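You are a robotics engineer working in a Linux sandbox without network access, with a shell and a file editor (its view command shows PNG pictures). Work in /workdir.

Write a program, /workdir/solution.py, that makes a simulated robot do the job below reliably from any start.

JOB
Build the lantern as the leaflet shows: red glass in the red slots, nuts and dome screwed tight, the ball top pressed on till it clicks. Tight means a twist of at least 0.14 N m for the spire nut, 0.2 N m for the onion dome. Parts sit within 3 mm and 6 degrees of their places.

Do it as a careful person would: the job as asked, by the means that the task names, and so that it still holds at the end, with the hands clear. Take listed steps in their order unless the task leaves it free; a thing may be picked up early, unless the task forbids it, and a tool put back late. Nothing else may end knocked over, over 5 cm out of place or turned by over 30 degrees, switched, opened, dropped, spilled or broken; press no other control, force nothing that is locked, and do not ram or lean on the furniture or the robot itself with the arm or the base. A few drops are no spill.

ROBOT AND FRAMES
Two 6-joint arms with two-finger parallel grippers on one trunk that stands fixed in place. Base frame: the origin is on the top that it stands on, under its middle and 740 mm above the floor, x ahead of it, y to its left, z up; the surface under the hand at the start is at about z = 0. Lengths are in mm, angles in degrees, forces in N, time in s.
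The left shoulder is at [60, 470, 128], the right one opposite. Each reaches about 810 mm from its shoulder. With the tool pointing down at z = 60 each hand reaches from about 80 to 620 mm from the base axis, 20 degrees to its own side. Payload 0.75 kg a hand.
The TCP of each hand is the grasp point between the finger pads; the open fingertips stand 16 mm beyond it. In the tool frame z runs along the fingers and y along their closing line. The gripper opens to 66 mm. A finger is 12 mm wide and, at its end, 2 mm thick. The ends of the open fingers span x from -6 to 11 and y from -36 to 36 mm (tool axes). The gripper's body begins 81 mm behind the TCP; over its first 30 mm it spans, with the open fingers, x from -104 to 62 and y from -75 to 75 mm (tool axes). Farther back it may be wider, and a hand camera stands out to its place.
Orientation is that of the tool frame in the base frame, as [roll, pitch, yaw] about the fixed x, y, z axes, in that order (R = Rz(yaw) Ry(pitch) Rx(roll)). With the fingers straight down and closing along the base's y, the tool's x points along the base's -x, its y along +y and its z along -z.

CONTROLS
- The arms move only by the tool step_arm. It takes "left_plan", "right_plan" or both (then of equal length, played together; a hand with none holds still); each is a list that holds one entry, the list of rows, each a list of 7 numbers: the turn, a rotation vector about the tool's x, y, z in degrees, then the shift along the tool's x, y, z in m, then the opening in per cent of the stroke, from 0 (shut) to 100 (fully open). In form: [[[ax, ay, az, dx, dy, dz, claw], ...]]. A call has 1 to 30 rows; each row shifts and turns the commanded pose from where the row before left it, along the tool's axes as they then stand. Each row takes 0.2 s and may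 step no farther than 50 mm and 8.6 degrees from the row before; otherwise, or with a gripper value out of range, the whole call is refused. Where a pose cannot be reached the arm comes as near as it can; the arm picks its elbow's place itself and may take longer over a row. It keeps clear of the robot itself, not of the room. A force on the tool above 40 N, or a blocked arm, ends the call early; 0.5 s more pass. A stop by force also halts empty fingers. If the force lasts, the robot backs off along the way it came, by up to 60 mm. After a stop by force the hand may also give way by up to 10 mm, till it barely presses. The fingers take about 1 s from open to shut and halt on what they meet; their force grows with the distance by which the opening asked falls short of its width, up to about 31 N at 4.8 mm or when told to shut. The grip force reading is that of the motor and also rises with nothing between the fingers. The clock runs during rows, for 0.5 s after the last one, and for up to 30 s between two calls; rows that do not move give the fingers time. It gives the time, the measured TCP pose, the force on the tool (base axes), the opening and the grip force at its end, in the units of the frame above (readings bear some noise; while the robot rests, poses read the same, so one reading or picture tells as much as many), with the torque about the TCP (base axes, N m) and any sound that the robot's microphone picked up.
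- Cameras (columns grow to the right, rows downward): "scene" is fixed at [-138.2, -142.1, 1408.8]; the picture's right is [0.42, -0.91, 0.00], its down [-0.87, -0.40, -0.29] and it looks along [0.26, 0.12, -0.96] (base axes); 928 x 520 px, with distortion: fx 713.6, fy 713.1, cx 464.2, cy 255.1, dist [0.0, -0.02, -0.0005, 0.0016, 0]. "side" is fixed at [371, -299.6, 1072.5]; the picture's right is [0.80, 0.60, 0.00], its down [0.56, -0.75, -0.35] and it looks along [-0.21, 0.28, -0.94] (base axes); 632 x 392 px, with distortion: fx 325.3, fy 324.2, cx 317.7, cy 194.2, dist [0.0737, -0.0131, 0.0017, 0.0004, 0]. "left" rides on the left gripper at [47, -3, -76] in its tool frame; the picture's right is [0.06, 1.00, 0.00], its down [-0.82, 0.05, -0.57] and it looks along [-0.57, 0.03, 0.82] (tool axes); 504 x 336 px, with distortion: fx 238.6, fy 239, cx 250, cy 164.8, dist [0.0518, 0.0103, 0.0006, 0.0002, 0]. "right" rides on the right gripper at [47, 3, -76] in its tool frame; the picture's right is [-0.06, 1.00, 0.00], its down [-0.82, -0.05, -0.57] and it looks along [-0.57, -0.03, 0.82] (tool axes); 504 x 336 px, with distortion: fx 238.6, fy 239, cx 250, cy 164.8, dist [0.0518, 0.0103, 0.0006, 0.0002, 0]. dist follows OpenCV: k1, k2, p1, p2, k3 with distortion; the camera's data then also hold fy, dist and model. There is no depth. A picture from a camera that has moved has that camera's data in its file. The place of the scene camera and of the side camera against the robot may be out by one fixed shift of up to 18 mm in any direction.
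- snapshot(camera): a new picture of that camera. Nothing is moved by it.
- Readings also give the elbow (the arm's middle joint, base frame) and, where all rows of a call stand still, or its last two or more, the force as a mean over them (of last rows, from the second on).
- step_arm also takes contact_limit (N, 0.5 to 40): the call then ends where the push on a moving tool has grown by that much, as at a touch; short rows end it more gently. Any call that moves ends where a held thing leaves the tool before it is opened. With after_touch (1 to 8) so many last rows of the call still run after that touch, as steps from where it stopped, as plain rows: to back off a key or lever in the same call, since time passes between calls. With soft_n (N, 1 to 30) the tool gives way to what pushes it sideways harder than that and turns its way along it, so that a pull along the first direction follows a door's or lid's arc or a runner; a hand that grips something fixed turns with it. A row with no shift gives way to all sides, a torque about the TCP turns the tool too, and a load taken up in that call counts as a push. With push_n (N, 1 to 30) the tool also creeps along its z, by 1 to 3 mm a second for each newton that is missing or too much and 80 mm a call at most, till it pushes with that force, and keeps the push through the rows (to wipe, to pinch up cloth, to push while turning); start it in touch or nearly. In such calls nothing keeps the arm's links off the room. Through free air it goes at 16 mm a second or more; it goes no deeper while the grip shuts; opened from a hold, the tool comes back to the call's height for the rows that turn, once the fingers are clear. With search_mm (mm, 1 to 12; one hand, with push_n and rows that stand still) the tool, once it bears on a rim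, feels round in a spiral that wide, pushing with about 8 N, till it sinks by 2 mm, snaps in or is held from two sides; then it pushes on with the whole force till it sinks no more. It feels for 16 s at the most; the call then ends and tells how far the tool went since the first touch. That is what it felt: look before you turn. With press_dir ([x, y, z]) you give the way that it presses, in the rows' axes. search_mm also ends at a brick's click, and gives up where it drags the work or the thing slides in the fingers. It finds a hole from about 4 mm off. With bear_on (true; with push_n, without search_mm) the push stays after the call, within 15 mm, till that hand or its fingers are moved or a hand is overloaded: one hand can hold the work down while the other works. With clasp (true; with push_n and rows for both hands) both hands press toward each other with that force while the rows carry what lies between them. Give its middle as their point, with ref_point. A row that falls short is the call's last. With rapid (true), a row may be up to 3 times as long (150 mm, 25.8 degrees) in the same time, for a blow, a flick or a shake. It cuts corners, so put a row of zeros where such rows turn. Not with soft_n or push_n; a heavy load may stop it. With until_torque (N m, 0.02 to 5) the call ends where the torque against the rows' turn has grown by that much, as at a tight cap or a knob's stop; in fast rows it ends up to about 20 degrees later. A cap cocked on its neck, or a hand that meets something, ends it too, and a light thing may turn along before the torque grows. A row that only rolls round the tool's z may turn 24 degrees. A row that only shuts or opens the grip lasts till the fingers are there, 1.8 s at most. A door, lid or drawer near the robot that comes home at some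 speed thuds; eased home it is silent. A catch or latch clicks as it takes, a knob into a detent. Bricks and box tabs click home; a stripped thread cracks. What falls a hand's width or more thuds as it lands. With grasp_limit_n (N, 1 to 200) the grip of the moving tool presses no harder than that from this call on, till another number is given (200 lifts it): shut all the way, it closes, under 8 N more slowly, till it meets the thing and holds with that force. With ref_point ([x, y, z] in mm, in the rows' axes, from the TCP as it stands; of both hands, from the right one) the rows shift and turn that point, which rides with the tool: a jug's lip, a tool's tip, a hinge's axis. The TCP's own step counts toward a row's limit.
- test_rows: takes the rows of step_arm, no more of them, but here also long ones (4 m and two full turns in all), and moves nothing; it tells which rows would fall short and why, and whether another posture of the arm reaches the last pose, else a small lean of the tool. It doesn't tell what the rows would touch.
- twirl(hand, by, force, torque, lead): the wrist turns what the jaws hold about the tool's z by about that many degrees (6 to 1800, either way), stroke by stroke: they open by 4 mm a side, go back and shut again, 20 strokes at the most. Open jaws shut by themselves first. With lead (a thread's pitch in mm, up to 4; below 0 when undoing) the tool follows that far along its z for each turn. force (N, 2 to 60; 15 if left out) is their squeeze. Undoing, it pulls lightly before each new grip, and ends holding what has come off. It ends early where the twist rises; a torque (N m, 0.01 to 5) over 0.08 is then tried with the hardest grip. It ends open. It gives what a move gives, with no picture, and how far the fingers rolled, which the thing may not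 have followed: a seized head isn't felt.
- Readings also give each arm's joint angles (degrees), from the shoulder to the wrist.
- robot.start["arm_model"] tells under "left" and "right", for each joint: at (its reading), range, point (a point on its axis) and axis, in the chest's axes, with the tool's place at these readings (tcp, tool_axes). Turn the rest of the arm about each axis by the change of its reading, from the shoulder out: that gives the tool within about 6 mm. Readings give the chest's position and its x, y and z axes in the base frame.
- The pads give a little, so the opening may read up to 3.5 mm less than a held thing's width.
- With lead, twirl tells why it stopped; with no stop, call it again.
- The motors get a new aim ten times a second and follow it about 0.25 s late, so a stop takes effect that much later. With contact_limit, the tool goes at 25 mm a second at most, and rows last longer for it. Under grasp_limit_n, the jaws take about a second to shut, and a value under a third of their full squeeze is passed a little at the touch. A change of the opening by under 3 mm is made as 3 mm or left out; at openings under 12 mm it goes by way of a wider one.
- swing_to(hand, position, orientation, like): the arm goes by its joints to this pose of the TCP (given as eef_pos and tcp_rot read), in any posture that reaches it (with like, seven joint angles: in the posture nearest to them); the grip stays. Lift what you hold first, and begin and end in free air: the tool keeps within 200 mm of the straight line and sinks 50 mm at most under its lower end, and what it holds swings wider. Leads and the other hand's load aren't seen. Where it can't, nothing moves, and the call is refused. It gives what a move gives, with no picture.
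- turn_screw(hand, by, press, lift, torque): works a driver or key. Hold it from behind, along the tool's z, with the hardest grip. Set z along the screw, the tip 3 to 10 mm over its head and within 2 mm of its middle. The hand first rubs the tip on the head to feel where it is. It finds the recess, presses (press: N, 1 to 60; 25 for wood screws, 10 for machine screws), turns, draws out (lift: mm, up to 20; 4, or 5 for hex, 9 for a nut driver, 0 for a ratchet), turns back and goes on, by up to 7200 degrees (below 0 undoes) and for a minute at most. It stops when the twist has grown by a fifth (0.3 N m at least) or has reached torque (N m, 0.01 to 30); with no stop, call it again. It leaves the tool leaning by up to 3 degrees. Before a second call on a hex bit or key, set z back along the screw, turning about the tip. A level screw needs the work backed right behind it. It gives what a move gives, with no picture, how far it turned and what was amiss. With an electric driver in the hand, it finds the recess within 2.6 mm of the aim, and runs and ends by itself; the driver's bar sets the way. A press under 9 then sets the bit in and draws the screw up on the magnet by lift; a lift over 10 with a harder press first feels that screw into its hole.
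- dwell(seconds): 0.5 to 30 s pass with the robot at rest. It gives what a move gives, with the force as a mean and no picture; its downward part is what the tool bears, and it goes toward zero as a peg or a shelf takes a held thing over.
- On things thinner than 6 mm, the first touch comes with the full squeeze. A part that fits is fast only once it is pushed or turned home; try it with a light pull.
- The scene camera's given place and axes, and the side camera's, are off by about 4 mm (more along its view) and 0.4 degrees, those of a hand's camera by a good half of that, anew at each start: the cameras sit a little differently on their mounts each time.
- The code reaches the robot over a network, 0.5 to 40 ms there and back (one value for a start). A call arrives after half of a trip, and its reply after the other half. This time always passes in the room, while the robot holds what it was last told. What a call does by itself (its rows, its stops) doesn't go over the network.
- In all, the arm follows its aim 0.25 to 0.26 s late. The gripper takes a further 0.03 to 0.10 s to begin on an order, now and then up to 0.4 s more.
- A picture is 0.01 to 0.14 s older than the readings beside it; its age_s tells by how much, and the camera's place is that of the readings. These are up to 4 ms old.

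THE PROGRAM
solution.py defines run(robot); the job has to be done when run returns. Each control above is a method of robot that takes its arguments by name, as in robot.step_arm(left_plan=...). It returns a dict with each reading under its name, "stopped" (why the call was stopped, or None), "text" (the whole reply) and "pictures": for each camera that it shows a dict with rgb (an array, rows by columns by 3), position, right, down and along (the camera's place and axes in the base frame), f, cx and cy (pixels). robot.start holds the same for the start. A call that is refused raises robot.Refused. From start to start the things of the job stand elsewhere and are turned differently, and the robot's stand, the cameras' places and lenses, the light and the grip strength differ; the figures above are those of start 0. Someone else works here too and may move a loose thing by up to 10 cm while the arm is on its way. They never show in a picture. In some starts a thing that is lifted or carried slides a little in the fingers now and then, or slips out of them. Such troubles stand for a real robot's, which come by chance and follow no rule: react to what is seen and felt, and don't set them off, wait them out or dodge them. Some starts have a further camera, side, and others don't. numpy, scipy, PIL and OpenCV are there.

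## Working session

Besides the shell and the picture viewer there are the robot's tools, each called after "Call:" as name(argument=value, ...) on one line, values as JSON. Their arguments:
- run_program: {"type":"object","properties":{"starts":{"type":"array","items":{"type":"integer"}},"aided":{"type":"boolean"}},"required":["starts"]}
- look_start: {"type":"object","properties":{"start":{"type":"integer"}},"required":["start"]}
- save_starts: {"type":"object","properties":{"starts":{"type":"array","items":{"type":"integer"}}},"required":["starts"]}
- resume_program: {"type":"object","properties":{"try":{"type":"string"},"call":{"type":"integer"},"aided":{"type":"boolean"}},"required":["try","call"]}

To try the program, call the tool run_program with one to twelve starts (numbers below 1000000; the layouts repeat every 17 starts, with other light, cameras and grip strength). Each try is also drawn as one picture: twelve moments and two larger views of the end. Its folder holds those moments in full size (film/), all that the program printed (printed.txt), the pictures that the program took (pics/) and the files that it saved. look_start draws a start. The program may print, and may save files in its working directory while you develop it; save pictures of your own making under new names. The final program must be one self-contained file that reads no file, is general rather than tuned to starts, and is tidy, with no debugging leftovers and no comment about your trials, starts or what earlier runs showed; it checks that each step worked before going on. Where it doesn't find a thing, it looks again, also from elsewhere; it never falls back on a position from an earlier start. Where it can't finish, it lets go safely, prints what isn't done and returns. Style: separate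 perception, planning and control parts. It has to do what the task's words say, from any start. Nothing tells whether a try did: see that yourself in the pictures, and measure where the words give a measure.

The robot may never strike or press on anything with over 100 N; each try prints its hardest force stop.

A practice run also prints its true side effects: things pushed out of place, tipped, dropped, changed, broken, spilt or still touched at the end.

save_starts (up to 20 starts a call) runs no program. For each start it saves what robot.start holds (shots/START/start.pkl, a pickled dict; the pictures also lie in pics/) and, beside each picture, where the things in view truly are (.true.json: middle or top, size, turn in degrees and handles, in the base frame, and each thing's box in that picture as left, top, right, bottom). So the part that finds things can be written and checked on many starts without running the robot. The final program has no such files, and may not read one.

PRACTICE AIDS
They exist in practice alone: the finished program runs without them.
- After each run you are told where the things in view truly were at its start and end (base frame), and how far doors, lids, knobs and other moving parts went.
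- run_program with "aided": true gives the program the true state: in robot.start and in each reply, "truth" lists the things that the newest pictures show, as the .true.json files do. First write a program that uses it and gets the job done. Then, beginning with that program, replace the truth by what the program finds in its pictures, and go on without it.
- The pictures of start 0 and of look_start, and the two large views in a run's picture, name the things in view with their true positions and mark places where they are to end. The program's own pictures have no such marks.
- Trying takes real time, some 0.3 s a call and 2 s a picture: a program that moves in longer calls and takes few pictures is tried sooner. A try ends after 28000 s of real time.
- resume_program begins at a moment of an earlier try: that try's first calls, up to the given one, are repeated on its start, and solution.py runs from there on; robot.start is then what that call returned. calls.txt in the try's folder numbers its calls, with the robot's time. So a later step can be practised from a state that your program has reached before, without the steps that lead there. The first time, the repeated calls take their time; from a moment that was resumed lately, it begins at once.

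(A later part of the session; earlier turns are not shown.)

```bash
cd /workdir && cat src/h_lookout.py src/g_control.py
```

```text
# ======================================================================================
# Skills: looking
# ======================================================================================

SCAN = [(70, 370, 270, 15, 0), (68, 320, 300, -10, 0), (62, 255, 265, -20, 0), (10, 220, 265, -15, 0),
        (12, 330, 300, -8, 0), (12, 370, 270, 20, 0), (42, 380, 270, 10, 0), (60, 365, 255, 10, 150)]
LEAST_MATCH, LEAST_LIKENESS = 0.26, 1.08


class Lookout:
    """Finds things with the hand cameras and keeps the world up to date."""

    def __init__(self, robot):
        self.world = World(robot.start)
        self.arms = [Arm(robot, self.world, side) for side in ("left", "right")]
        for arm in self.arms:
            arm.resync()

    def park(self, arm):
        if np.abs(arm.hand.q - PARKED).max() > 12:
            arm.travel(arm.kinematics.forward(PARKED), still=0)

    def use(self, arm):
        """Gets the other arm out of this one's way, unless that holds something."""
        for other in self.arms:
            if other is not arm and not self.world.children(other.hand):
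                self.park(other)
        return arm

    def observe(self, view, thing, *spreads, mover=None):
        """Fits a thing to a view and tells how well it matches, or 0; where it does, the world is updated.

        The spreads are covariances of moves that it, or the mover that it stands on, may have made; the likelier ones first.
        """
        best, merit, moved = None, -np.inf, None
        lever = adjoint(self.world.relative(mover or thing, thing))
        for spread in spreads or [np.zeros((6, 6))]:
            fit = self.world.fit(view, thing, lever @ spread @ lever.T)
            if fit and fit.cost < 30 and fit.match - 0.004 * fit.cost > merit + 0.05 + 2 / fit.count:
                best, merit, moved = fit, fit.match - 0.004 * fit.cost, spread
        trace_fit(self.world, view, thing, best, [s is moved for s in spreads])
        if best is None or best.match < LEAST_MATCH:
            return 0.0
        self.world.loosen(mover or thing, moved)
        self.world.absorb(view, thing, best)
        return best.match

    @staticmethod
    def go(arm, T):
        """Brings an empty hand to a pose; tells whether it got there."""
        try:
            arm.travel(T, FULL_OPENING)
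        except Failure as failure:
            print(f"Trouble: {failure}.")
            return False
        return True

    def look_from(self, arm, T):
        """A list with the view from a tool pose, or an empty one where the arm doesn't get there."""
        return [arm.view()] if T is not None and self.go(arm, T) else []

    def scan(self, swing=0.0):
        """Pictures of the whole table from high above."""
        views = []
        for arm in self.arms:
            if self.world.children(arm.hand):
                continue
            self.use(arm)
            foot, inward = arm.kinematics.shoulder * (1, 1, 0), -np.sign(arm.kinematics.shoulder[1])
            for direction, radius, height, tilt, roll in SCAN:
                direction, roll = inward * (direction + swing), inward * (roll + swing)
                views += self.look_from(arm, pose(foot + polar(radius, direction, height)) @ pointing(direction, tilt, roll))
        return views

    def eyes(self, views):
        return [self.world.pose(view.hand.camera, view)[:3, 3] for view in views]

    def close_views(self, point, distance, slants, without=(), radius=12.0):
        """Pictures from several sides of what is within a radius of a point."""
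        views = []
        nearest = sorted(self.arms, key=lambda a: np.linalg.norm(a.kinematics.shoulder - point) + 80 * self.is_parked(a))
        arm = self.use(next(a for a in nearest if not self.world.children(a.hand)))
        space = Space(self.world, arm.hand, FULL_OPENING)
        for slant in slants:
            options = (viewpoint(space, point, distance * k, slant, self.eyes(views), without, radius=radius)
                       for k in (1, 1.3, 1.7, 2.2))
            views += self.look_from(arm, next((T for T in options if T is not None), None))
        return views

    def post_watcher(self, holder, point, sweep, unlike):
        """Brings the other arm to where it sees a point under the holder from the side; returns it, or None."""
        arm = next(arm for arm in self.arms if arm is not holder)
        space = Space(self.world, arm.hand, FULL_OPENING, sweep=sweep)
        for distance in (175, 215, 270, 340):
            T = viewpoint(space, point, distance, 52, unlike, self.world.children(holder.hand))
            if T is not None and self.go(arm, T):
                return arm
        return None

    @staticmethod
    def is_parked(arm):
        return np.abs(arm.hand.q - PARKED).max() < 12

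    def find_base(self, base, views):
        """Finds the base in single views, as the arms' errors are not known yet."""
        candidates = [(score, view, T) for view in views
                      for score, T in Survey(self.world, [view], TABLE_AREA, 5).candidates(BASE, BASE.shape, 2)]
        rough, fits = np.diag([5, 5, 8, 2, 2, 3]) ** 2, []
        for score, view, T in sorted(candidates, key=lambda c: -c[0])[:12]:
            self.world.put(base, None, T, np.zeros(6))
            fit = locate(view.picture, BASE.shape, self.world.relative(base, view.hand.camera, view), rough,
                         self.world.in_view(view, [base]))
            trace("base candidate", score, T[:2, 3], fit and fit.match, fit and fit.count)
            if fit and fit.match > LEAST_MATCH:
                fits.append((fit.match * min(fit.count, 500) ** 0.3, view, T, fit))
        base.lost = True
        if fits:
            _, view, T, fit = max(fits, key=lambda f: f[0])
            self.world.put(base, None, T, level_spread(T, 25, 5, lean=0.05))
            self.world.absorb(view, base, fit)
        return not base.lost

    def find_surroundings(self, leaflet, views):
        """Notes the leaflet and the walls, which the arms have to keep clear of."""
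        leaflet.lost = True
        score, T = Survey(self.world, views, TABLE_AREA, 5).candidates(LEAFLET, LEAFLET.shape)[0]
        trace("leaflet", score, T[:2, 3], heading(T[:, 0]))
        if score > 0.3:
            self.world.put(leaflet, None, T, np.zeros(6))

    def calibrate(self, arm, base):
        """Learns a hand's errors from pictures of the base at many angles."""
        self.use(arm)
        views, way = [], 1 if arm.hand.q[5] < 0 else -1
        for roll, distance, slant in ((0, 260, 15), (-55, 220, 35), (-110, 230, 10), (-160, 220, 30),
                                      (-30, 200, 45), (50, 230, 5), (110, 210, 40), (160, 230, 15)):
            centre = carry(self.world.pose(base), (0, 0, 45))
            space = Space(self.world, arm.hand, FULL_OPENING)
            T = viewpoint(space, centre, distance, slant, self.eyes(views), [base], way * roll)
            views += [view for view in self.look_from(arm, T) if self.observe(view, base)]
        return views

    def find_first(self, base, leaflet):
        """Finds the base and calibrates both hands on it; returns the views from above and those of the base."""
        for swing in (0, 8, -8):
            base.lost = True
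            views = self.scan(swing)
            if self.find_base(base, views):
                self.find_surroundings(leaflet, views)
                close = [self.calibrate(arm, base) for arm in self.arms[::-1]]
                if min(map(len, close)) >= 4:
                    close = sum(close, [])
                    self.resolve_sixth_turn(base, close[::3])
                    self.find_surroundings(leaflet, views + close)
                    return views, close
        raise DeadEnd("can't make out the base")

    def resolve_sixth_turn(self, thing, views):
        gain = sixth_turn_gain(self.world, views, thing)
        trace("sixth turn gain", thing.kind.name, gain)
        if gain > 0:
            T = self.world.pose(thing) @ turn(2, 60)
            self.world.put(thing, None, T, level_spread(T, 2, 1, lean=0.05))
            for view in views:
                self.observe(view, thing)

    def settle_on(self, thing, T, views):
        """Puts a found thing into the world and fits it to the views that show it best; without a match it stays lost."""
        big, shape = is_big(thing.kind.shape), self.world.assembly(thing)
        known = thing.rest[:2, 3].any() and self.world.children(thing)
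        if known:
            change = heading(T[:, 0]) - heading(thing.rest[:, 0])
            T = T @ turn(2, wrap(change, 60 if thing.kind is BASE else 180) - change)
        self.world.put(thing, None, T, level_spread(T, 4 if big else 2, 2 if big else 10))
        shown = [view for view in views if overlap(self.world, view, shape, T, [thing, *self.world.children(thing)])]
        shown.sort(key=lambda view: np.linalg.norm(self.world.relative(thing, view.hand.camera, view)[:3, 3]))
        seen = [view for view in shown[:4] if self.observe(view, thing)]
        thing.lost = not seen
        if seen and thing.kind.period == 120 and not known:
            self.resolve_sixth_turn(thing, seen)

    def discover_big(self, things, views, area):
        """Finds lost big things, the plainest first, so that no two are taken for one."""
        things = list(things)
        while things:
            survey = Survey(self.world, views, area, 4)
            score, T, thing = max(((*survey.candidates(t.kind, t.kind.shape)[0], t) for t in things), key=lambda c: c[0])
            trace("big", thing.kind.name, score, T[:2, 3])
            if score > 0.55:
                self.settle_on(thing, T, views)
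            things.remove(thing)

    def identify(self, point, things, views):
        """Which of some lost small things the views show near a point, if any; it is put into the world."""
        options, survey = [], Survey(self.world, views, (point[:2] - 85, point[:2] + 85), 1.0)
        for kind in {SOCKET, CANDLE, NUT, DOME, BALL, *(thing.kind for thing in things)}:
            for _, T in survey.candidates(kind, kind.shape, around=point):
                if any((overlap(self.world, view, kind.shape, T) or 0) > 0.5 for view in views):
                    options.append((*likeness(self.world, views, kind, T), kind))
        trace("identify", point, [(k.name, round(s, 2), round(T[2, 2])) for s, T, k in sorted(options, key=lambda o: -o[0])[:3]])
        score, T, kind = max(options, key=lambda option: option[0], default=(0, None, None))
        thing = next((thing for thing in things if thing.kind is kind), None)
        if thing and score > LEAST_LIKENESS:
            self.world.put(thing, None, T, level_spread(T, 1, 4))
            for view in views:
                self.observe(view, thing)
            return thing
        return None

    def discover_small(self, things, views, area):
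        """Looks closely at the patches that may be lost small things; returns those at which none was found."""
        patches, empty = [patch for patch in Survey(self.world, views, area, 2.5).patches() if patch[0] > 0.25], []
        trace("patches", [(round(float(s), 2), *p[:2].round()) for s, p in patches])
        while patches and any(thing.lost for thing in things):
            here = min(self.arms, key=self.is_parked).tool[:3, 3]
            patches.sort(key=lambda patch: np.linalg.norm(patch[1] - here) if patch[0] > 0.8 else 2000 / patch[0])
            _, point = patches.pop(0)
            close = self.close_views(point, 165, (20, 42))
            if not close or not self.identify(point, [thing for thing in things if thing.lost], close):
                empty.append(point)
        return empty

    def discover_long(self, thing, views, area):
        """Looks closely at what may be a lost long part, however it lies or leans."""
        world, kind, last_seen = self.world, thing.kind, thing.rest
        nearby = on_the_table(world, last_seen[:2, 3] + [(-110,), (110,)])
        guesses = Hunt(world, views, kind, nearby).candidates()[:1] + Hunt(world, views, kind, area).candidates()[:2]
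        for score, T in guesses:
            trace("hunt", kind.name, score, carry(T, kind.shape.centre), T[:3, 2])
            if score < 0.04 * np.prod(np.sort(kind.shape.high - kind.shape.low)[1:]):
                continue
            middle = carry(T, kind.shape.centre)
            close = self.close_views(middle, 200, (5, 35, 35), radius=45)
            for score, T in Hunt(world, close, kind, (middle[:2] - 70, middle[:2] + 70)).candidates()[:1]:
                world.put(thing, None, T, (1.5, 1.5, 1.5, 2, 2, 3 * (kind is PANEL)))
                match = np.median([self.observe(view, thing) for view in close])
                shares = [overlap(world, view, kind.shape, world.pose(thing), [thing]) for view in close]
                trace_hunt(world, thing, score, match, shares)
                if match > 0.37 and min((share for share in shares if share is not None), default=1) > 0.45:
                    flat = laid_flat(kind, world.pose(thing))
                    if flat is not None:
                        world.put(thing, None, flat, level_spread(flat, 1, 1))
                    return
                world.lose(thing)
                thing.rest = last_seen

    def lost(self):
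        return [thing for thing in self.world.things if thing.lost and thing.kind is not LEAFLET]

    def review(self, views):
        """Fits the big things on the table to new views; one that isn't where they should show it is lost."""
        for thing in self.world.present():
            if thing.parent is None and is_big(thing.kind.shape) and thing.kind is not LEAFLET:
                moves = [level_spread(self.world.pose(thing), shift, yaw, 0, 0) for shift, yaw in ((0.3, 0.2), (5, 3))]
                shown = itertools.islice((view for view in views if self.world.shows(view, thing)), 4)
                matches = [self.observe(view, thing, *moves) for view in shown]
                if len(matches) > 1 and not any(matches) and thing.kind is not BASE:
                    self.world.lose(thing)

    def discover(self, views, area=TABLE_AREA):
        """Finds what it can of the lost things in some views; returns spots that are worth another look."""
        area = on_the_table(self.world, area)
        self.review(views)
        self.discover_big([thing for thing in self.lost() if is_big(thing.kind.shape)], views, area)
        for thing in self.lost():
            if thing.kind.is_long:
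                self.discover_long(thing, views, area)
        small = [thing for thing in self.lost() if not is_big(thing.kind.shape) and not thing.kind.is_long]
        return self.discover_small(small, views, area) if small else []

    def find(self, places=()):
        """Finds all lost things: round the places where they were last seen, else anywhere on the table."""
        last_seen, others = list(places), []
        for swing in (8, -8, 0):
            for point in (last_seen + others)[:3]:
                if self.lost():
                    views = self.close_views(point * (1, 1, 0), 300, (10, 25, 25), radius=70)
                    self.discover(views, (point[:2] - 300, point[:2] + 300))
            if not self.lost():
                return
            others = self.discover(self.scan(swing))
        if self.lost():
            raise DeadEnd("can't find: " + ", ".join(thing.kind.name for thing in self.lost()))

    def views_of(self, shape, T, without=()):
        return self.close_views(carry(T, shape.centre), 150 + shape.radius, (20, 35), without, min(shape.radius, 40))

    def confirm(self, thing, views=None):
        """Whether pictures from nearby, these or new ones, show a thing where it is believed to be."""
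        T = self.world.pose(thing)
        views = self.views_of(thing.kind.shape, T, [thing, *self.world.children(thing)]) if views is None else views
        return np.mean([self.observe(view, thing, level_spread(T, 1, 1)) for view in views] or 0) > 0.45

# ======================================================================================
# Control
# ======================================================================================

class Failure(Exception):
    """A step didn't work."""


class DeadEnd(Exception):
    """A step can't work, however often it is tried."""


class NoRoute(DeadEnd):
    """The planner knows no way to bring a part to a place."""


class Arm:
    """Moves one hand to true poses, by way of the estimate of its errors."""

    ROW_SHIFT, ROW_TURN = 42.0, 8.0
    TRIM_GAIN, TRIM_LIMIT = np.array([0.7, 0.7, 0.5, 0.3, 0.3, 0.6]), np.array([8, 8, 10, 1.5, 1.5, 2])
    DROOP, FRICTION = np.array([0, 0.3, 0.34, 0, 0.08, 0]), np.array([0.11, 0.55, 0.42, 0.24, 0.2, 0.14])

    def __init__(self, robot, world, side):
        self.robot, self.world, self.side = robot, world, side
        self.hand = world.hands[side]
        self.kinematics = self.hand.kinematics
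        self.opening, self.sounds = FULL_OPENING, ""
        self.command, self.reply = self.hand.reading, robot.start
        self.goal, self.sense, self.trim = self.hand.q, np.zeros(6), np.zeros(6)

    @property
    def tool(self):
        return self.world.pose(self.hand)

    @property
    def twist(self):
        """The torque against a clockwise turn of the upright tool."""
        return self.reply[self.side + "_wrist_torque"][2]

    @property
    def lag(self):
        """How far the tool is above where it was sent."""
        return self.hand.reading[2, 3] - self.kinematics.forward(self.goal)[2, 3]

    def note(self, reply):
        self.reply = reply
        self.sounds += str(reply.get("heard", ""))
        for hand in self.world.hands.values():
            hand.read(reply)
        return reply

    def resync(self):
        """Makes the pose that the arm is at its commanded one."""
        self.command, self.goal = self.hand.reading, self.hand.q
        angles = Rotation.from_matrix(self.command[:3, :3]).as_euler("xyz", degrees=True)
        try:
            self.note(self.robot.swing_to(hand=self.side, position=self.command[:3, 3].tolist(), orientation=angles.tolist()))
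        except self.robot.Refused as refusal:
            print(f"The {self.side} arm can't be reset here: {refusal}")

    def aim(self, T):
        """The joints, as the motors read them, that put the tool truly at T."""
        q = self.kinematics.joints(T)
        if q is None:
            raise Failure(f"a pose is out of the {self.side} arm's reach")
        return q - self.world.joint_errors(self.hand, q)

    def send(self, poses, **options):
        """Commands one pose a row; tells whether the arm got to the last. Rows are rounded as the robot rounds them."""
        for first in range(0, len(poses), 30):
            rows = []
            for T in poses[first:first + 30]:
                twist = to_twist(inverse(self.command) @ T)
                shift, rotation = twist[:3].round(1), twist[3:].round(2)
                self.command = self.command @ from_twist(np.r_[shift, rotation])
                rows.append([*rotation.tolist(), *(shift / 1000).tolist(), 100 * self.opening / FULL_OPENING])
            reply = self.note(self.robot.step_arm(**{self.side + "_plan": [rows]}, **options))
            if reply["stopped"]:
                print(f"The {self.side} arm stopped: {reply['stopped']}")
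                self.resync()
                return False
        return True

    def play(self, commands, **options):
        """Runs through commanded poses, in as many rows as it takes."""
        poses = [self.command]
        for command in commands:
            twist = to_twist(inverse(poses[-1]) @ command)
            count = 1 + int(max(np.linalg.norm(twist[:3]) / 49, np.linalg.norm(twist[3:]) / 8.5))
            poses += [poses[-1] @ from_twist(twist * k / count) for k in range(1, count + 1)]
        return self.send(poses[1:], **options)

    def led(self, way):
        """Commanded poses for a list of joints; each joint is led by as much as weight and friction hold it back."""
        commands = []
        for q in way:
            self.sense = np.clip(self.sense + (q - self.goal) / 0.15, -1, 1)
            self.goal = q
            lead = self.sense * self.FRICTION - self.DROOP
            load = self.kinematics.sag(q)[0]
            lead[1] += 0.55 * abs(load) * self.sense[1] - 1.35 * load
            commands.append(self.kinematics.forward(np.clip(q + lead, JOINT_LOW - 3, JOINT_HIGH + 3)))
        return commands

    def relax(self):
        """Starts the next move from where the arm is, so that it no longer presses on anything."""
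        self.goal, self.trim = self.hand.q, np.zeros(6)

    def follow(self, path, still=0):
        """Goes along straight lines between sets of true joints."""
        way = [self.hand.q]
        for q in path[1:]:
            start, goal = way[-1], self.aim(self.kinematics.forward(q))
            poses = [self.kinematics.forward(start + share * (goal - start)) for share in np.linspace(0, 1, 9)]
            steps = np.array([to_twist(inverse(a) @ b) for a, b in zip(poses, poses[1:])])
            count = 1 + int(8 * max(np.linalg.norm(steps[:, :3], axis=1).max() / self.ROW_SHIFT,
                                    np.linalg.norm(steps[:, 3:], axis=1).max() / self.ROW_TURN))
            way += [start + (goal - start) * k / count for k in range(1, count + 1)]
        if len(way) > 1:
            way.insert(-1, 0.25 * way[-2] + 0.75 * way[-1])
            self.relax()
            commands = self.led(way[1:])
            if not self.play(commands + commands[-1:] * still):
                raise Failure(f"the {self.side} arm was stopped on its way")

    def travel(self, T, opening=None, still=1):
        """Goes to a pose on a way that is clear of everything."""
        wide = max(self.opening, opening or 0)
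        space = Space(self.world, self.hand, self.hand.width if self.world.children(self.hand) else wide)
        goal = space.joints(T)
        path = None if goal is None else space.path(self.kinematics.joints(self.tool), goal)
        if path is None:
            raise Failure(f"the {self.side} arm has no clear way")
        self.opening = opening or self.opening
        if effort(path[0], goal) > 0.5:
            self.world.change_posture(self.hand)
        self.follow(path, still)

    def shift(self, shifts, speed=60.0):
        """Goes straight through poses that are shifted from the present one, as far as the arm reaches."""
        start, space, points = self.tool, Space(self.world, self.hand, self.hand.width), [np.zeros(3)]
        for shift in shifts:
            points += list(np.linspace(points[-1], shift, 2 + int(np.linalg.norm(shift - points[-1]) / speed / 0.2))[1:])
        poses = list(itertools.takewhile(lambda T: space.joints(T) is not None, (pose(p) @ start for p in points[1:])))
        self.relax()
        return not poses or self.play(self.led([self.aim(T) for T in poses]))

    def rise(self, height):
        return self.shift([-height * DOWN])

    def error(self, T, point):
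        """How far a point that rides on the tool, and the tool's turn, are from where the pose T has them."""
        tool = self.tool
        return np.r_[carry(tool, point) - carry(T, point), to_twist(pose(rotation=tool[:3, :3] @ T[:3, :3].T))[3:]]

    def lower(self, T, point, speed=30.0, **options):
        """Goes straight to T, trimmed about a point on the tool by what earlier moves fell short of."""
        centre, start = carry(T, point), self.kinematics.forward(self.goal)
        goal = self.kinematics.forward(self.aim(pose(centre) @ from_twist(self.trim) @ pose(-centre) @ T))
        twist = to_twist(inverse(start) @ goal)
        count = 1 + int(np.linalg.norm(twist[:3]) / speed / 0.2)
        way = [self.kinematics.joints(start @ from_twist(twist * k / count)) for k in range(1, count + 1)]
        return self.play(self.led(way), **options)

    def settle(self, T, point, heights, tolerance=(np.inf, np.inf, np.inf)):
        """Comes down over T through these heights, trimming away the error of the point at each.

        It goes on in a few small steps till the errors sideways, in height and in yaw are within the tolerance.
        Tells whether the way down was free.
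        """
        for k, height in enumerate([*heights, *(heights[-1] - 0.4 * np.arange(1, 5))]):
            lag = self.lag
            if not self.lower(lifted(T, height), point):
                raise Failure(f"the {self.side} arm was stopped on its way down")
            error = self.error(lifted(T, max(height, heights[-1])), point)
            trace("settle", height, error, self.trim)
            if error[2] > 8 and self.lag > lag + 2.5:
                return False
            if k >= len(heights) - 1 and np.all(np.abs([np.hypot(*error[:2]), error[2], error[5]]) < tolerance):
                break
            self.trim = np.clip(self.trim - error * self.TRIM_GAIN, -self.TRIM_LIMIT, self.TRIM_LIMIT)
        return True

    def grip(self, opening):
        self.opening = opening
        self.play([self.command] * (1 if opening else 2))

    def release(self, grip):
        """Stops pressing and opens just enough to be clear of a part."""
        self.relax()
        self.opening = min(max(grip.release, 0 if self.opening else self.hand.width + 8), FULL_OPENING)
        self.play(self.led([self.goal] * 3))

    def push(self, force):
        """Pushes along the fingers for two seconds."""
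        if self.send([self.command] * 10, push_n=force):
            self.resync()

    def roll(self, angle):
        """Turns the wrist's last joint to this angle."""
        change = angle - self.kinematics.joints(self.command)[5]
        self.goal = np.r_[self.goal[:5], angle]
        steps = np.linspace(0, change, 2 + int(abs(change) / 23.5))[1:]
        if not self.send([self.command @ turn(2, step) for step in steps]):
            raise Failure(f"the {self.side} wrist was stopped")

    def view(self):
        return View(self.world.hands.values(), self.hand, self.robot.snapshot(camera=self.side)["pictures"][self.side])
```

```bash
cd /workdir && cat src/f_planner.py
```

```text
# ======================================================================================
# Planning
# ======================================================================================

JOINT_LOW = np.array([-140, -45, 19, -110, 10, -171])
JOINT_HIGH = np.array([140, 79, 150, 110, 122, 171])
BODY_MARGIN, FINGER_MARGIN = 7.0, 1.5
PARKED = np.array([0, -8, 78, 0, 110, 0.0])
DOWN = np.array([0, 0, -1.0])
HOVER = 45.0


def pointing(direction, tilt, roll):
    """The tool pointing down, tilted towards a heading and rolled."""
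    return turn(2, direction) @ turn(1, 180 - tilt) @ turn(2, roll)


def hand_blocks(opening):
    """The solids of a hand in the tool frame, each with its shift and the margin that it has to keep."""
    fingers = [(block, np.array([0, side * opening / 2, 0]), FINGER_MARGIN if block.weight else 4.0)
               for side, shape in FINGERS.items() for block in shape.solids]
    return fingers + [(block, np.zeros(3), BODY_MARGIN) for block in HAND_BODY.solids]


class Space:
    """The room that one hand, with this opening and with what it holds, has among the things.

    hands are those that count, if not both as they stand; with a sweep, they are free to go down by that much.
    A hand that is grasping needs the gap between its fingers free, too.
    """

    def __init__(self, world, hand, opening, without=(), hands=None, sweep=0.0, grasping=False):
        self.world, self.hand = world, hand
        blocks = hand_blocks(opening)
        load = [t for t in world.present(without) if hand in lineage(t)]
        for thing in load:
            shape = thing.kind.shape
            blocks.append((box(*zip(shape.low, shape.high)).moved(world.relative(thing, hand)), np.zeros(3), 2.0))
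        self.corners = np.vstack([b.corners + at for b, at, _ in blocks])
        self.margins = np.concatenate([[margin if margin > FINGER_MARGIN else -9] * len(b.corners) for b, _, margin in blocks])
        if grasping:
            blocks.append((Block([(x, side * opening / 3, z - 2) for x, _, z in BLADE for side in (-1, 1)]), np.zeros(3), 3.5))
        self.planes = np.vstack([np.c_[b.planes[:, :3], b.planes[:, 3] - b.planes[:, :3] @ at - margin] for b, at, margin in blocks])
        self.first_plane = np.cumsum([0] + [len(b.planes) for b, _, _ in blocks])[:-1]
        clouds = [carry(world.pose(t), t.kind.shape.cloud) for t in world.present([*without, *load])]
        clouds += [carry(T, shape.cloud) for shape, T in world.fixtures]
        self.floor = 0.0 if load else world.floor()
        for other in world.hands.values() if hands is None else hands:
            if other is not hand:
                elbow, wrist, tool = other.kinematics.frames(other.q)
                parts = [carry(tool, HAND_BODY.cloud)]
                parts += [carry(tool, shape.cloud + (0, side * other.width / 2, 0)) for side, shape in FINGERS.items()]
                parts += [np.linspace(elbow[:3, 3], wrist[:3, 3], 12) + 45 * d for d in np.vstack([np.eye(3), -np.eye(3)])]
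                clouds += [np.vstack(parts)[::2] + depth * DOWN for depth in np.linspace(0, sweep, 1 + int(sweep / 25))]
        self.cloud = np.vstack(clouds).astype(np.float32)

    def joints(self, T):
        q = self.hand.kinematics.joints(T)
        if q is not None:
            reading = q - self.world.joint_errors(self.hand, q)
            clear_of_wall = self.hand.kinematics.elbow_back(q)[1] > self.world.right_wall + 45
            if clear_of_wall and np.all((reading > JOINT_LOW) & (reading < JOINT_HIGH)):
                return q
        return None

    def room(self, T, enough=30.0):
        """The spare clearance with the tool at T, up to enough; negative where it collides or can't reach."""
        q = self.joints(T)
        if q is None:
            return -np.inf
        elbow, wrist = [frame[:3, 3] for frame in self.hand.kinematics.frames(q)[:2]]
        corners = carry(T, self.corners)
        spare = min(enough, np.min(corners[:, 2] - self.margins) - self.floor,
                    corners[:, 1].min() - self.world.right_wall - 5, self.world.far_wall - 5 - corners[:, 0].max())
        if spare < 0 or corners[:, 2].min() < -0.5:
            return min(spare, -1.0)
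        reach = enough + BODY_MARGIN
        near = self.cloud[self.cloud[:, 2] > corners[:, 2].min() - reach]
        local = (near - T[:3, 3]) @ T[:3, :3]
        local = local[np.all((local > self.corners.min(axis=0) - reach) & (local < self.corners.max(axis=0) + reach), axis=1)]
        if len(local):
            spare = min(spare, np.maximum.reduceat(self.planes[:, :3] @ local.T + self.planes[:, 3:], self.first_plane).min())
        high = near[near[:, 2] > min(wrist[2], elbow[2]) - 50 - enough] - wrist
        if len(high):
            along = np.clip(high @ unit(elbow - wrist), 0, np.linalg.norm(elbow - wrist))
            spare = min(spare, np.linalg.norm(high - np.outer(along, unit(elbow - wrist)), axis=1).min() - 48)
        return spare

    def clear(self, a, b, spare):
        """Whether the straight way between two sets of joints keeps this clearance."""
        count = 2 + int(np.max(np.abs(b - a) * (9, 9, 8, 4, 4, 2)) / 14)
        shares = np.linspace(0, 1, count)[1:]
        return all(self.room(self.hand.kinematics.forward(a + share * (b - a)), spare + 1) >= spare
                   for share in sorted(shares, key=lambda s: abs(s - 0.5)))

    def exits(self, q, spare):
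        """Joints higher up that are reached from q on a clear way; the tool leans or draws in where it is short of reach."""
        T = self.hand.kinematics.forward(q)
        inward = unit((self.hand.kinematics.shoulder - T[:3, 3]) * (1, 1, 0))
        here = self.room(T)
        need = min(spare, here - 1.5) if np.isfinite(here) else -np.inf
        found = [(q, need)]
        for height in (25, 50, 90, 140, 200):
            for lean, pull in ((0, 0), (7, 0), (14, 0), (0, 40), (22, 0), (22, 40), (0, 100), (22, 100), (22, 170)):
                rotation = from_twist(np.r_[0, 0, 0, lean * np.cross(inward, DOWN)])[:3, :3] @ T[:3, :3]
                option = self.joints(pose(T[:3, 3] + pull * inward - height * DOWN, rotation))
                if option is not None and self.clear(q, option, need):
                    found.append((option, spare))
                    break
        return found

    def path(self, start, goal):
        """A list of joints from start to goal along which the hand stays clear, or None."""
        middle = np.array([(start[0] + goal[0]) / 2, 0, 85, 0, 95, (start[5] + goal[5]) / 2])
        if self.clear(start, goal, 20):
            return [start, goal]
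        for spare in (25.0, 15.0, 6.0, 1.0):
            ways = [([start, a, *via, b, goal], min(need1, need2) if not via and min(need1, need2) > spare - 6 else spare)
                    for (a, need1), (b, need2) in itertools.product(self.exits(start, spare), self.exits(goal, spare))
                    for via in ([], [middle])]
            for points, need in sorted(ways, key=lambda way: sum(effort(a, b) for a, b in zip(way[0], way[0][1:]))):
                if all(self.clear(a, b, need) for a, b in zip(points[1:], points[2:-1])):
                    return [start] + [b for a, b in zip(points, points[1:]) if b is not a]
        return None


def effort(a, b):
    """About how many seconds the way between two sets of joints takes."""
    return np.max(np.abs(b - a) / (22, 25, 25, 40, 40, 40))


def strain(q):
    """A penalty for joints near the ends of their ranges."""
    return np.sum(np.maximum(1 - np.minimum(q - JOINT_LOW, JOINT_HIGH - q) / (10, 10, 14, 15, 15, 12), 0) ** 2)


def viewpoint(space, point, distance, slant, unlike=(), without=(), roll=None, radius=12.0):
    """A tool pose from which the camera sees what is within a radius of a point, about slant degrees off the vertical.

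    Directions that differ from those from the points in unlike are preferred.
    """
    world, hand = space.world, space.hand
    sights = [(-0.35, 0)] if roll is not None or radius > 35 else [(-0.33, 0), (-0.25, -0.5), (-0.25, 0.5)]
    rolls = [roll] if roll is not None else [hand.q[5], *range(-150, 151, 50)]
    leans = [(0, 0), *itertools.product(range(0, 360, 45), (15, 30, 45))]
    outward, options = heading(point - hand.kinematics.shoulder), []
    for (direction, tilt), angle, sight in itertools.product(leans, rolls, sights):
        T = pointing(outward + direction, tilt, angle + direction)
        ray = T[:3, :3] @ unit(np.array([*sight, 1]))
        T[:3, 3] = point - distance * ray - T[:3, :3] @ hand.camera.rest[:3, 3]
        q = space.joints(T) if carry(T, space.corners)[:, 2].min() > max(space.floor + 6, OVER_SHORT_PARTS) else None
        if q is not None:
            similar = sum(max(0, 1 - angle_between(ray, point - other) / 45) for other in unlike)
            options.append((effort(hand.q, q) / 2 + 2 * strain(q) + abs(angle_between(ray, DOWN) - slant) / 12 + 4 * similar, T))
    others = world.solids(without=without, but=hand)
    probes = point + np.vstack([np.zeros(3), -12 * DOWN, radius * np.eye(3)[:2], -radius * np.eye(3)[:2]])
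    best, least = None, np.inf
    for cost, T in sorted(options, key=lambda option: option[0])[:200]:
        if cost < least and space.room(T, 16) >= 15:
            back = inverse(T @ hand.camera.rest)
            cost += 12 * covered([(shape, back @ at) for shape, at in others], carry(back, probes), 0.95).mean()
            best, least = (T, cost) if cost < least else (best, least)
    return best


class Place:
    """Where a part can sit: at a pose on a host, or on the table if that is None.

    entry is the height over it at which the part starts to be guided, and stop that from which it has to be screwed or
    pressed home. A part that can't come from straight above comes from aside, which is a shift in the host's axes.
    A place in the air has a holder: the hand that holds the part there, in the posture that it then has.
    """

    def __init__(self, host, rest, entry=0.0, aside=(0, 0, 0), stop=0.0, holder=None):
        self.host, self.rest, self.entry, self.aside, self.stop = host, rest, entry, np.array(aside, float), stop
        self.holder = holder

    def pose(self, world):
        return world.pose(self.host) @ self.rest

    def way(self, world):
        """The shifts from the seat by which a part leaves it."""
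        aside, up = world.pose(self.host)[:3, :3] @ self.aside, -DOWN
        if self.aside.any():
            return [(self.entry + 8) * up, aside + (self.entry + 10) * up, 2 * aside + (self.entry + 35) * up]
        return [(self.entry + 25) * up]


def is_upright(T):
    return T[2, 2] > 0.8


def approach_cost(space, T, shifts):
    """The cost of coming to a tool pose by way of its shifted copies, and the joints there."""
    ends = [space.joints(pose(shift) @ T) for shift in [np.zeros(3), *shifts]]
    spare = -1 if any(q is None for q in ends) else 8
    for shift in [np.zeros(3), *shifts, 0.15 * shifts[0], 0.4 * shifts[0]]:
        spare = min(spare, space.room(pose(shift) @ T, 8)) if spare >= 0 else spare
    if spare < 0:
        return np.inf, None
    tried = sum(np.abs(to_twist(inverse(T) @ other)).max() < 12 for other in space.hand.failed_grasps)
    return 4 * np.mean([strain(q) for q in ends]) + 3 * (1 - spare / 8) ** 2 + abs(ends[0][5]) / 300 + 2 * tried, ends[0]


class Move:
    """A way to carry a part to a place: the hand and its grip, the tool's pose on the part, and the part's on the host."""

    def __init__(self, cost, hand=None, grip=None, hold=None, place=None, seat=None):
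        self.cost, self.hand, self.grip, self.hold, self.place, self.seat = cost, hand, grip, hold, place, seat


def grip_choices(kind, start, goal, seat):
    """The tilts with which a part may be held, each with the lean that the part may be left with, and a cost."""
    screwed = kind in (NUT, DOME) and goal.host is not None
    if not is_upright(seat):
        choices = [(tilt, 0, ((tilt - 90) / 25) ** 2) for tilt in (90, 82, 98, 72, 108, 60, 120)]
    elif not is_upright(start):
        leans = (2, 6, 12, 18) if kind is NUT else (0, 0)
        choices = [] if screwed or kind is PANEL else [(tilt, lean, (lean / 12) ** 2 + 4 * kind.is_long)
                                                       for tilt, lean in zip((42, 46, 52, 58), leans)]
    else:
        choices = [(tilt, 0, (tilt / 25) ** 2) for tilt in ((0,) if screwed else (0, 10, 20, 28, 36, 44))]
    return [(sign * tilt, sign * lean, cost + 0.4 * (sign < 0 and is_upright(start)))
            for tilt, lean, cost in choices for sign in ((1, -1) if tilt else (1,))]


def tip_heights(T, opening):
    return carry(T, list(itertools.product((-2, 8), (-opening / 2 - 2, opening / 2 + 2), (FINGERTIP,))))[:, 2]


def off_the_table(start, hold, opening):
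    """A hold on a part at the pose start, raised by as much as the open fingertips would be in the table."""
    return inverse(start) @ lifted(start @ hold, max(0.1 - tip_heights(start @ hold, opening).min(), 0))


def plan_move(world, part, start, source, goal):
    """The best way to bring a part from the pose start, at the place source (if any), to the place goal."""
    for grip in (part.kind.grip, *(part.kind.spare_grips if source is None else ())):
        move = plan_move_with(world, part, grip, start, source, goal)
        if move.hand:
            break
    return move


def plan_move_with(world, part, grip, start, source, goal):
    """The best such way with one grip. A part that is to be laid down may be taken askew; it turns between the pads."""
    kind, seat, best = part.kind, goal.pose(world), Move(np.inf)
    yaws1, yaws2 = [grip.yaws if is_upright(T) else (0, 180) for T in (start, seat)]
    slants = [(0, 0)] if is_upright(seat) else list(itertools.product((0, -9, 9), (0, -12, 12, -24, 24)))
    way_out, way_in = [-HOVER * DOWN, *(source.way(world) if source else ())], goal.way(world)
    holders = [source.holder] if source and source.holder else []
    for hand in world.hands.values():
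        if any(holder.side == hand.side for holder in holders):
            continue
        taking = Space(world, hand, grip.opening, [part], holders, grasping=source is None)
        leaving = Space(world, hand, grip.release, [part], [])
        for (tilt, lean, cost), (roll, skew) in itertools.product(grip_choices(kind, start, goal, seat), slants):
            cost += 0.6 * (np.abs(hand.q - PARKED).max() < 12) + abs(roll) / 30 + abs(skew) / 4
            if cost >= best.cost:
                continue
            leaning = pose((0, 0, grip.width / 2 * np.sin(abs(lean) * RAD))) @ turn(1, lean)
            holds = {yaw + roll: grip.pose(yaw + roll, tilt) @ turn(2, skew) for yaw in yaws1}
            if kind is COLUMN:
                holds = {yaw: off_the_table(start, hold, grip.opening) for yaw, hold in holds.items()}
            picks = [(yaw, *approach_cost(taking, start @ hold, way_out)) for yaw, hold in holds.items()]
            picks = [pick for pick in picks if pick[1] < np.inf]
            puts = [(yaw, *approach_cost(leaving, seat @ turn(2, yaw) @ leaning @ grip.pose(0, tilt), way_in))
                    for yaw in yaws2 if picks]
            for (yaw1, cost1, q1), (yaw2, cost2, q2) in itertools.product(picks, puts):
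                if cost2 < np.inf and (yaw2 - yaw1) % (kind.period or 1) == 0:
                    total = cost + cost1 + cost2 + (effort(hand.q, q1) + effort(q1, q2)) / 6
                    if total < best.cost:
                        best = Move(total, hand, grip, holds[yaw1], goal, goal.rest @ turn(2, yaw2) @ leaning @ turn(2, -yaw1))
    return best


def plan_fetch(world, part, start, hand):
    """The best way for a hand to pick up a fallen long part and hold it upright between the arms."""
    picks = []
    for rank, grip in enumerate(part.kind.low_grips):
        taking = Space(world, hand, grip.opening, [part], [], grasping=True)
        for yaw, tilt in itertools.product(grip.yaws, (90, -90, 75, -75, 60, -60, 105, -105)):
            hold = grip.pose(yaw, tilt)
            slant, tips = angle_between((start @ hold)[:3, 2], DOWN), tip_heights(start @ hold, grip.opening)
            uneven = np.ptp(tips) if tips.min() < -0.9 else 0
            if slant < 50 and uneven < 5.5:
                hold = off_the_table(start, hold, grip.opening)
                cost = approach_cost(taking, start @ hold, [-HOVER * DOWN])[0] + uneven / 2
                picks.append((cost + (slant / 30) ** 2 + ((abs(tilt) - 90) / 25) ** 2 + rank / 4, grip, hold))
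    for cost, grip, hold in sorted((pick for pick in picks if pick[0] < np.inf), key=lambda pick: pick[0])[:6]:
        space, offers = Space(world, hand, grip.release, [part], []), []
        for x, y, z, yaw in itertools.product((170, 230, 290), (-60, 0, 60), (150, 200), range(0, 360, 20)):
            seat = planar(x, y, yaw, z)
            q = space.joints(seat @ hold)
            if q is not None and space.room(seat @ hold, 25) >= 25:
                offers.append((4 * strain(q) + (abs(y) + z - 150) / 100 + abs(x - 230) / 200, seat, q))
        if offers:
            extra, seat, q = min(offers, key=lambda offer: offer[0])
            holder = copy.copy(hand)
            holder.q, holder.width = q, grip.width
            return Move(cost + extra, hand, grip, hold, Place(None, seat, holder=holder), seat)
    return Move(np.inf)


def plan_set_down(world, part, hand):
    """A tool pose that rests a held part on the table: upright if it is held by its top, else under the upright tool."""
    held, space = world.relative(part, hand), Space(world, hand, part.grip.release, [part], [])
    tool = pose(rotation=held[:3, :3].T) if held[2, 2] < -0.5 else pointing(0, 0, 0)
    tool = lifted(tool, -min(carry(tool @ held, part.kind.shape.cloud)[:, 2].min(), tip_heights(tool, 0).min()))
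    options = [spot.rest @ turn(2, yaw) @ tool for spot in free_spots(world, part, Place(None, world.pose(part)), 8)
               for yaw in range(0, 360, 30)]
    return min(options, key=lambda T: approach_cost(space, T, [-HOVER * DOWN])[0])


def free_spots(world, part, goal, count):
    """Places on the table with room round them, near a part and its goal; every other one is well within both arms' reach."""
    clouds = [carry(world.pose(t), t.kind.shape.cloud) for t in world.present([part])]
    clouds += [carry(T, shape.cloud) for shape, T in world.fixtures]
    spots = np.array(list(itertools.product(range(110, 520, 15), range(-440, 440, 15))), float)
    room = cKDTree(np.vstack(clouds)[:, :2]).query(spots)[0] - (30 if part.kind.is_long else part.kind.shape.high[0])
    near, far = np.sort([np.linalg.norm(spots - h.kinematics.shoulder[:2], axis=1) for h in world.hands.values()], axis=0)
    costs = (sum(np.linalg.norm(spots - T[:2, 3], axis=1) for T in (world.pose(part), goal.pose(world))) / 400
             + np.maximum(70 - room, 0) / 20 + np.where(room < 20, np.inf, 0))
    places = []
    while len(places) < count and costs.min() < np.inf:
        spot = spots[np.argmin(costs + (np.maximum(far - 520, 0) / 15 if len(places) % 2 else np.abs(near - 360) / 150))]
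        places.append(Place(None, planar(*spot)))
        costs[np.linalg.norm(spots - spot, axis=1) < 60] = np.inf
    return places


def lying_at(world, kind, spot):
    """Places for a part to lie at a spot, across the way to the nearer arm, from where it is easily stood up."""
    toward = min((hand.kinematics.shoulder - spot.rest[:3, 3] for hand in world.hands.values()), key=np.linalg.norm)
    return [Place(None, spot.rest @ turn(2, heading(toward) + angle) @ resting_poses(kind)[1][0]) for angle in (75, -75)]


def cheapest_route(world, part, start, source, routes):
    """The first move of the cheapest of some routes, which are lists of places, with the cost of the whole route."""
    best = Move(np.inf)
    for route in routes:
        moves, total, T, last = [], 2.0 * len(route), start, source
        for place in route:
            if total + len(route) - len(moves) < best.cost:
                moves.append(plan_move(world, part, T, last, place))
                total, T, last = total + moves[-1].cost, place.pose(world), place
        if len(moves) == len(route) and total < best.cost:
            best, best.cost = moves[0], total
    return best


def plan_route(world, part, start, source, goal, stations):
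    """The first move of the best way to bring a part to its goal: directly, or with new grips at stations or in the air."""
    routes = [[goal]] + [[station, goal] for station in stations]
    if not is_upright(start) and not part.kind.is_long:
        routes += [[place, station, goal] for station in stations for place in lying_at(world, part.kind, station)]
    moves = [cheapest_route(world, part, start, source, routes)]
    if part.kind.is_long and part.parent is None:
        for fetch in (plan_fetch(world, part, start, hand) for hand in world.hands.values()):
            if fetch.hand:
                fetch.cost += cheapest_route(world, part, fetch.seat, fetch.place, routes).cost
                moves.append(fetch)
    return min(moves, key=lambda move: move.cost)


def plan_clearing(world, part, start, source, goal, stations):
    """A move that lays a fallen long part in the open, from where it can be brought to its goal."""
    for spot in free_spots(world, part, goal, 8)[1::2]:
        for place in lying_at(world, part.kind, spot):
            move = plan_move(world, part, start, source, place)
            if move.hand and plan_route(world, part, place.pose(world), place, goal, stations).hand:
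                return move
    return Move(np.inf)


def plan_next(world, part, goal, others):
    """The next move of a part towards its goal, where other places of its kind may serve as stations; or None.

    A long part that has fallen can have either end for its top.
    """
    if part.kind.is_long:
        stations = [place for place in others if all(thing.place is not place for thing in world.things)]
        attempts = [(plan_route, stations)] + [(plan_clearing, stations)] * (part.parent is None)
    else:
        spots = free_spots(world, part, goal, 16)
        attempts = [(plan_route, spots[:6]), (plan_route, spots[6:])]
    for planner, stations in attempts:
        move = planner(world, part, world.pose(part), part.place, goal, stations)
        if part.kind.is_long and part.parent is None:
            world.reverse(part)
            other = planner(world, part, world.pose(part), part.place, goal, stations)
            if other.cost < move.cost:
                return other
            world.reverse(part)
        if move.hand:
            return move
    return None
```

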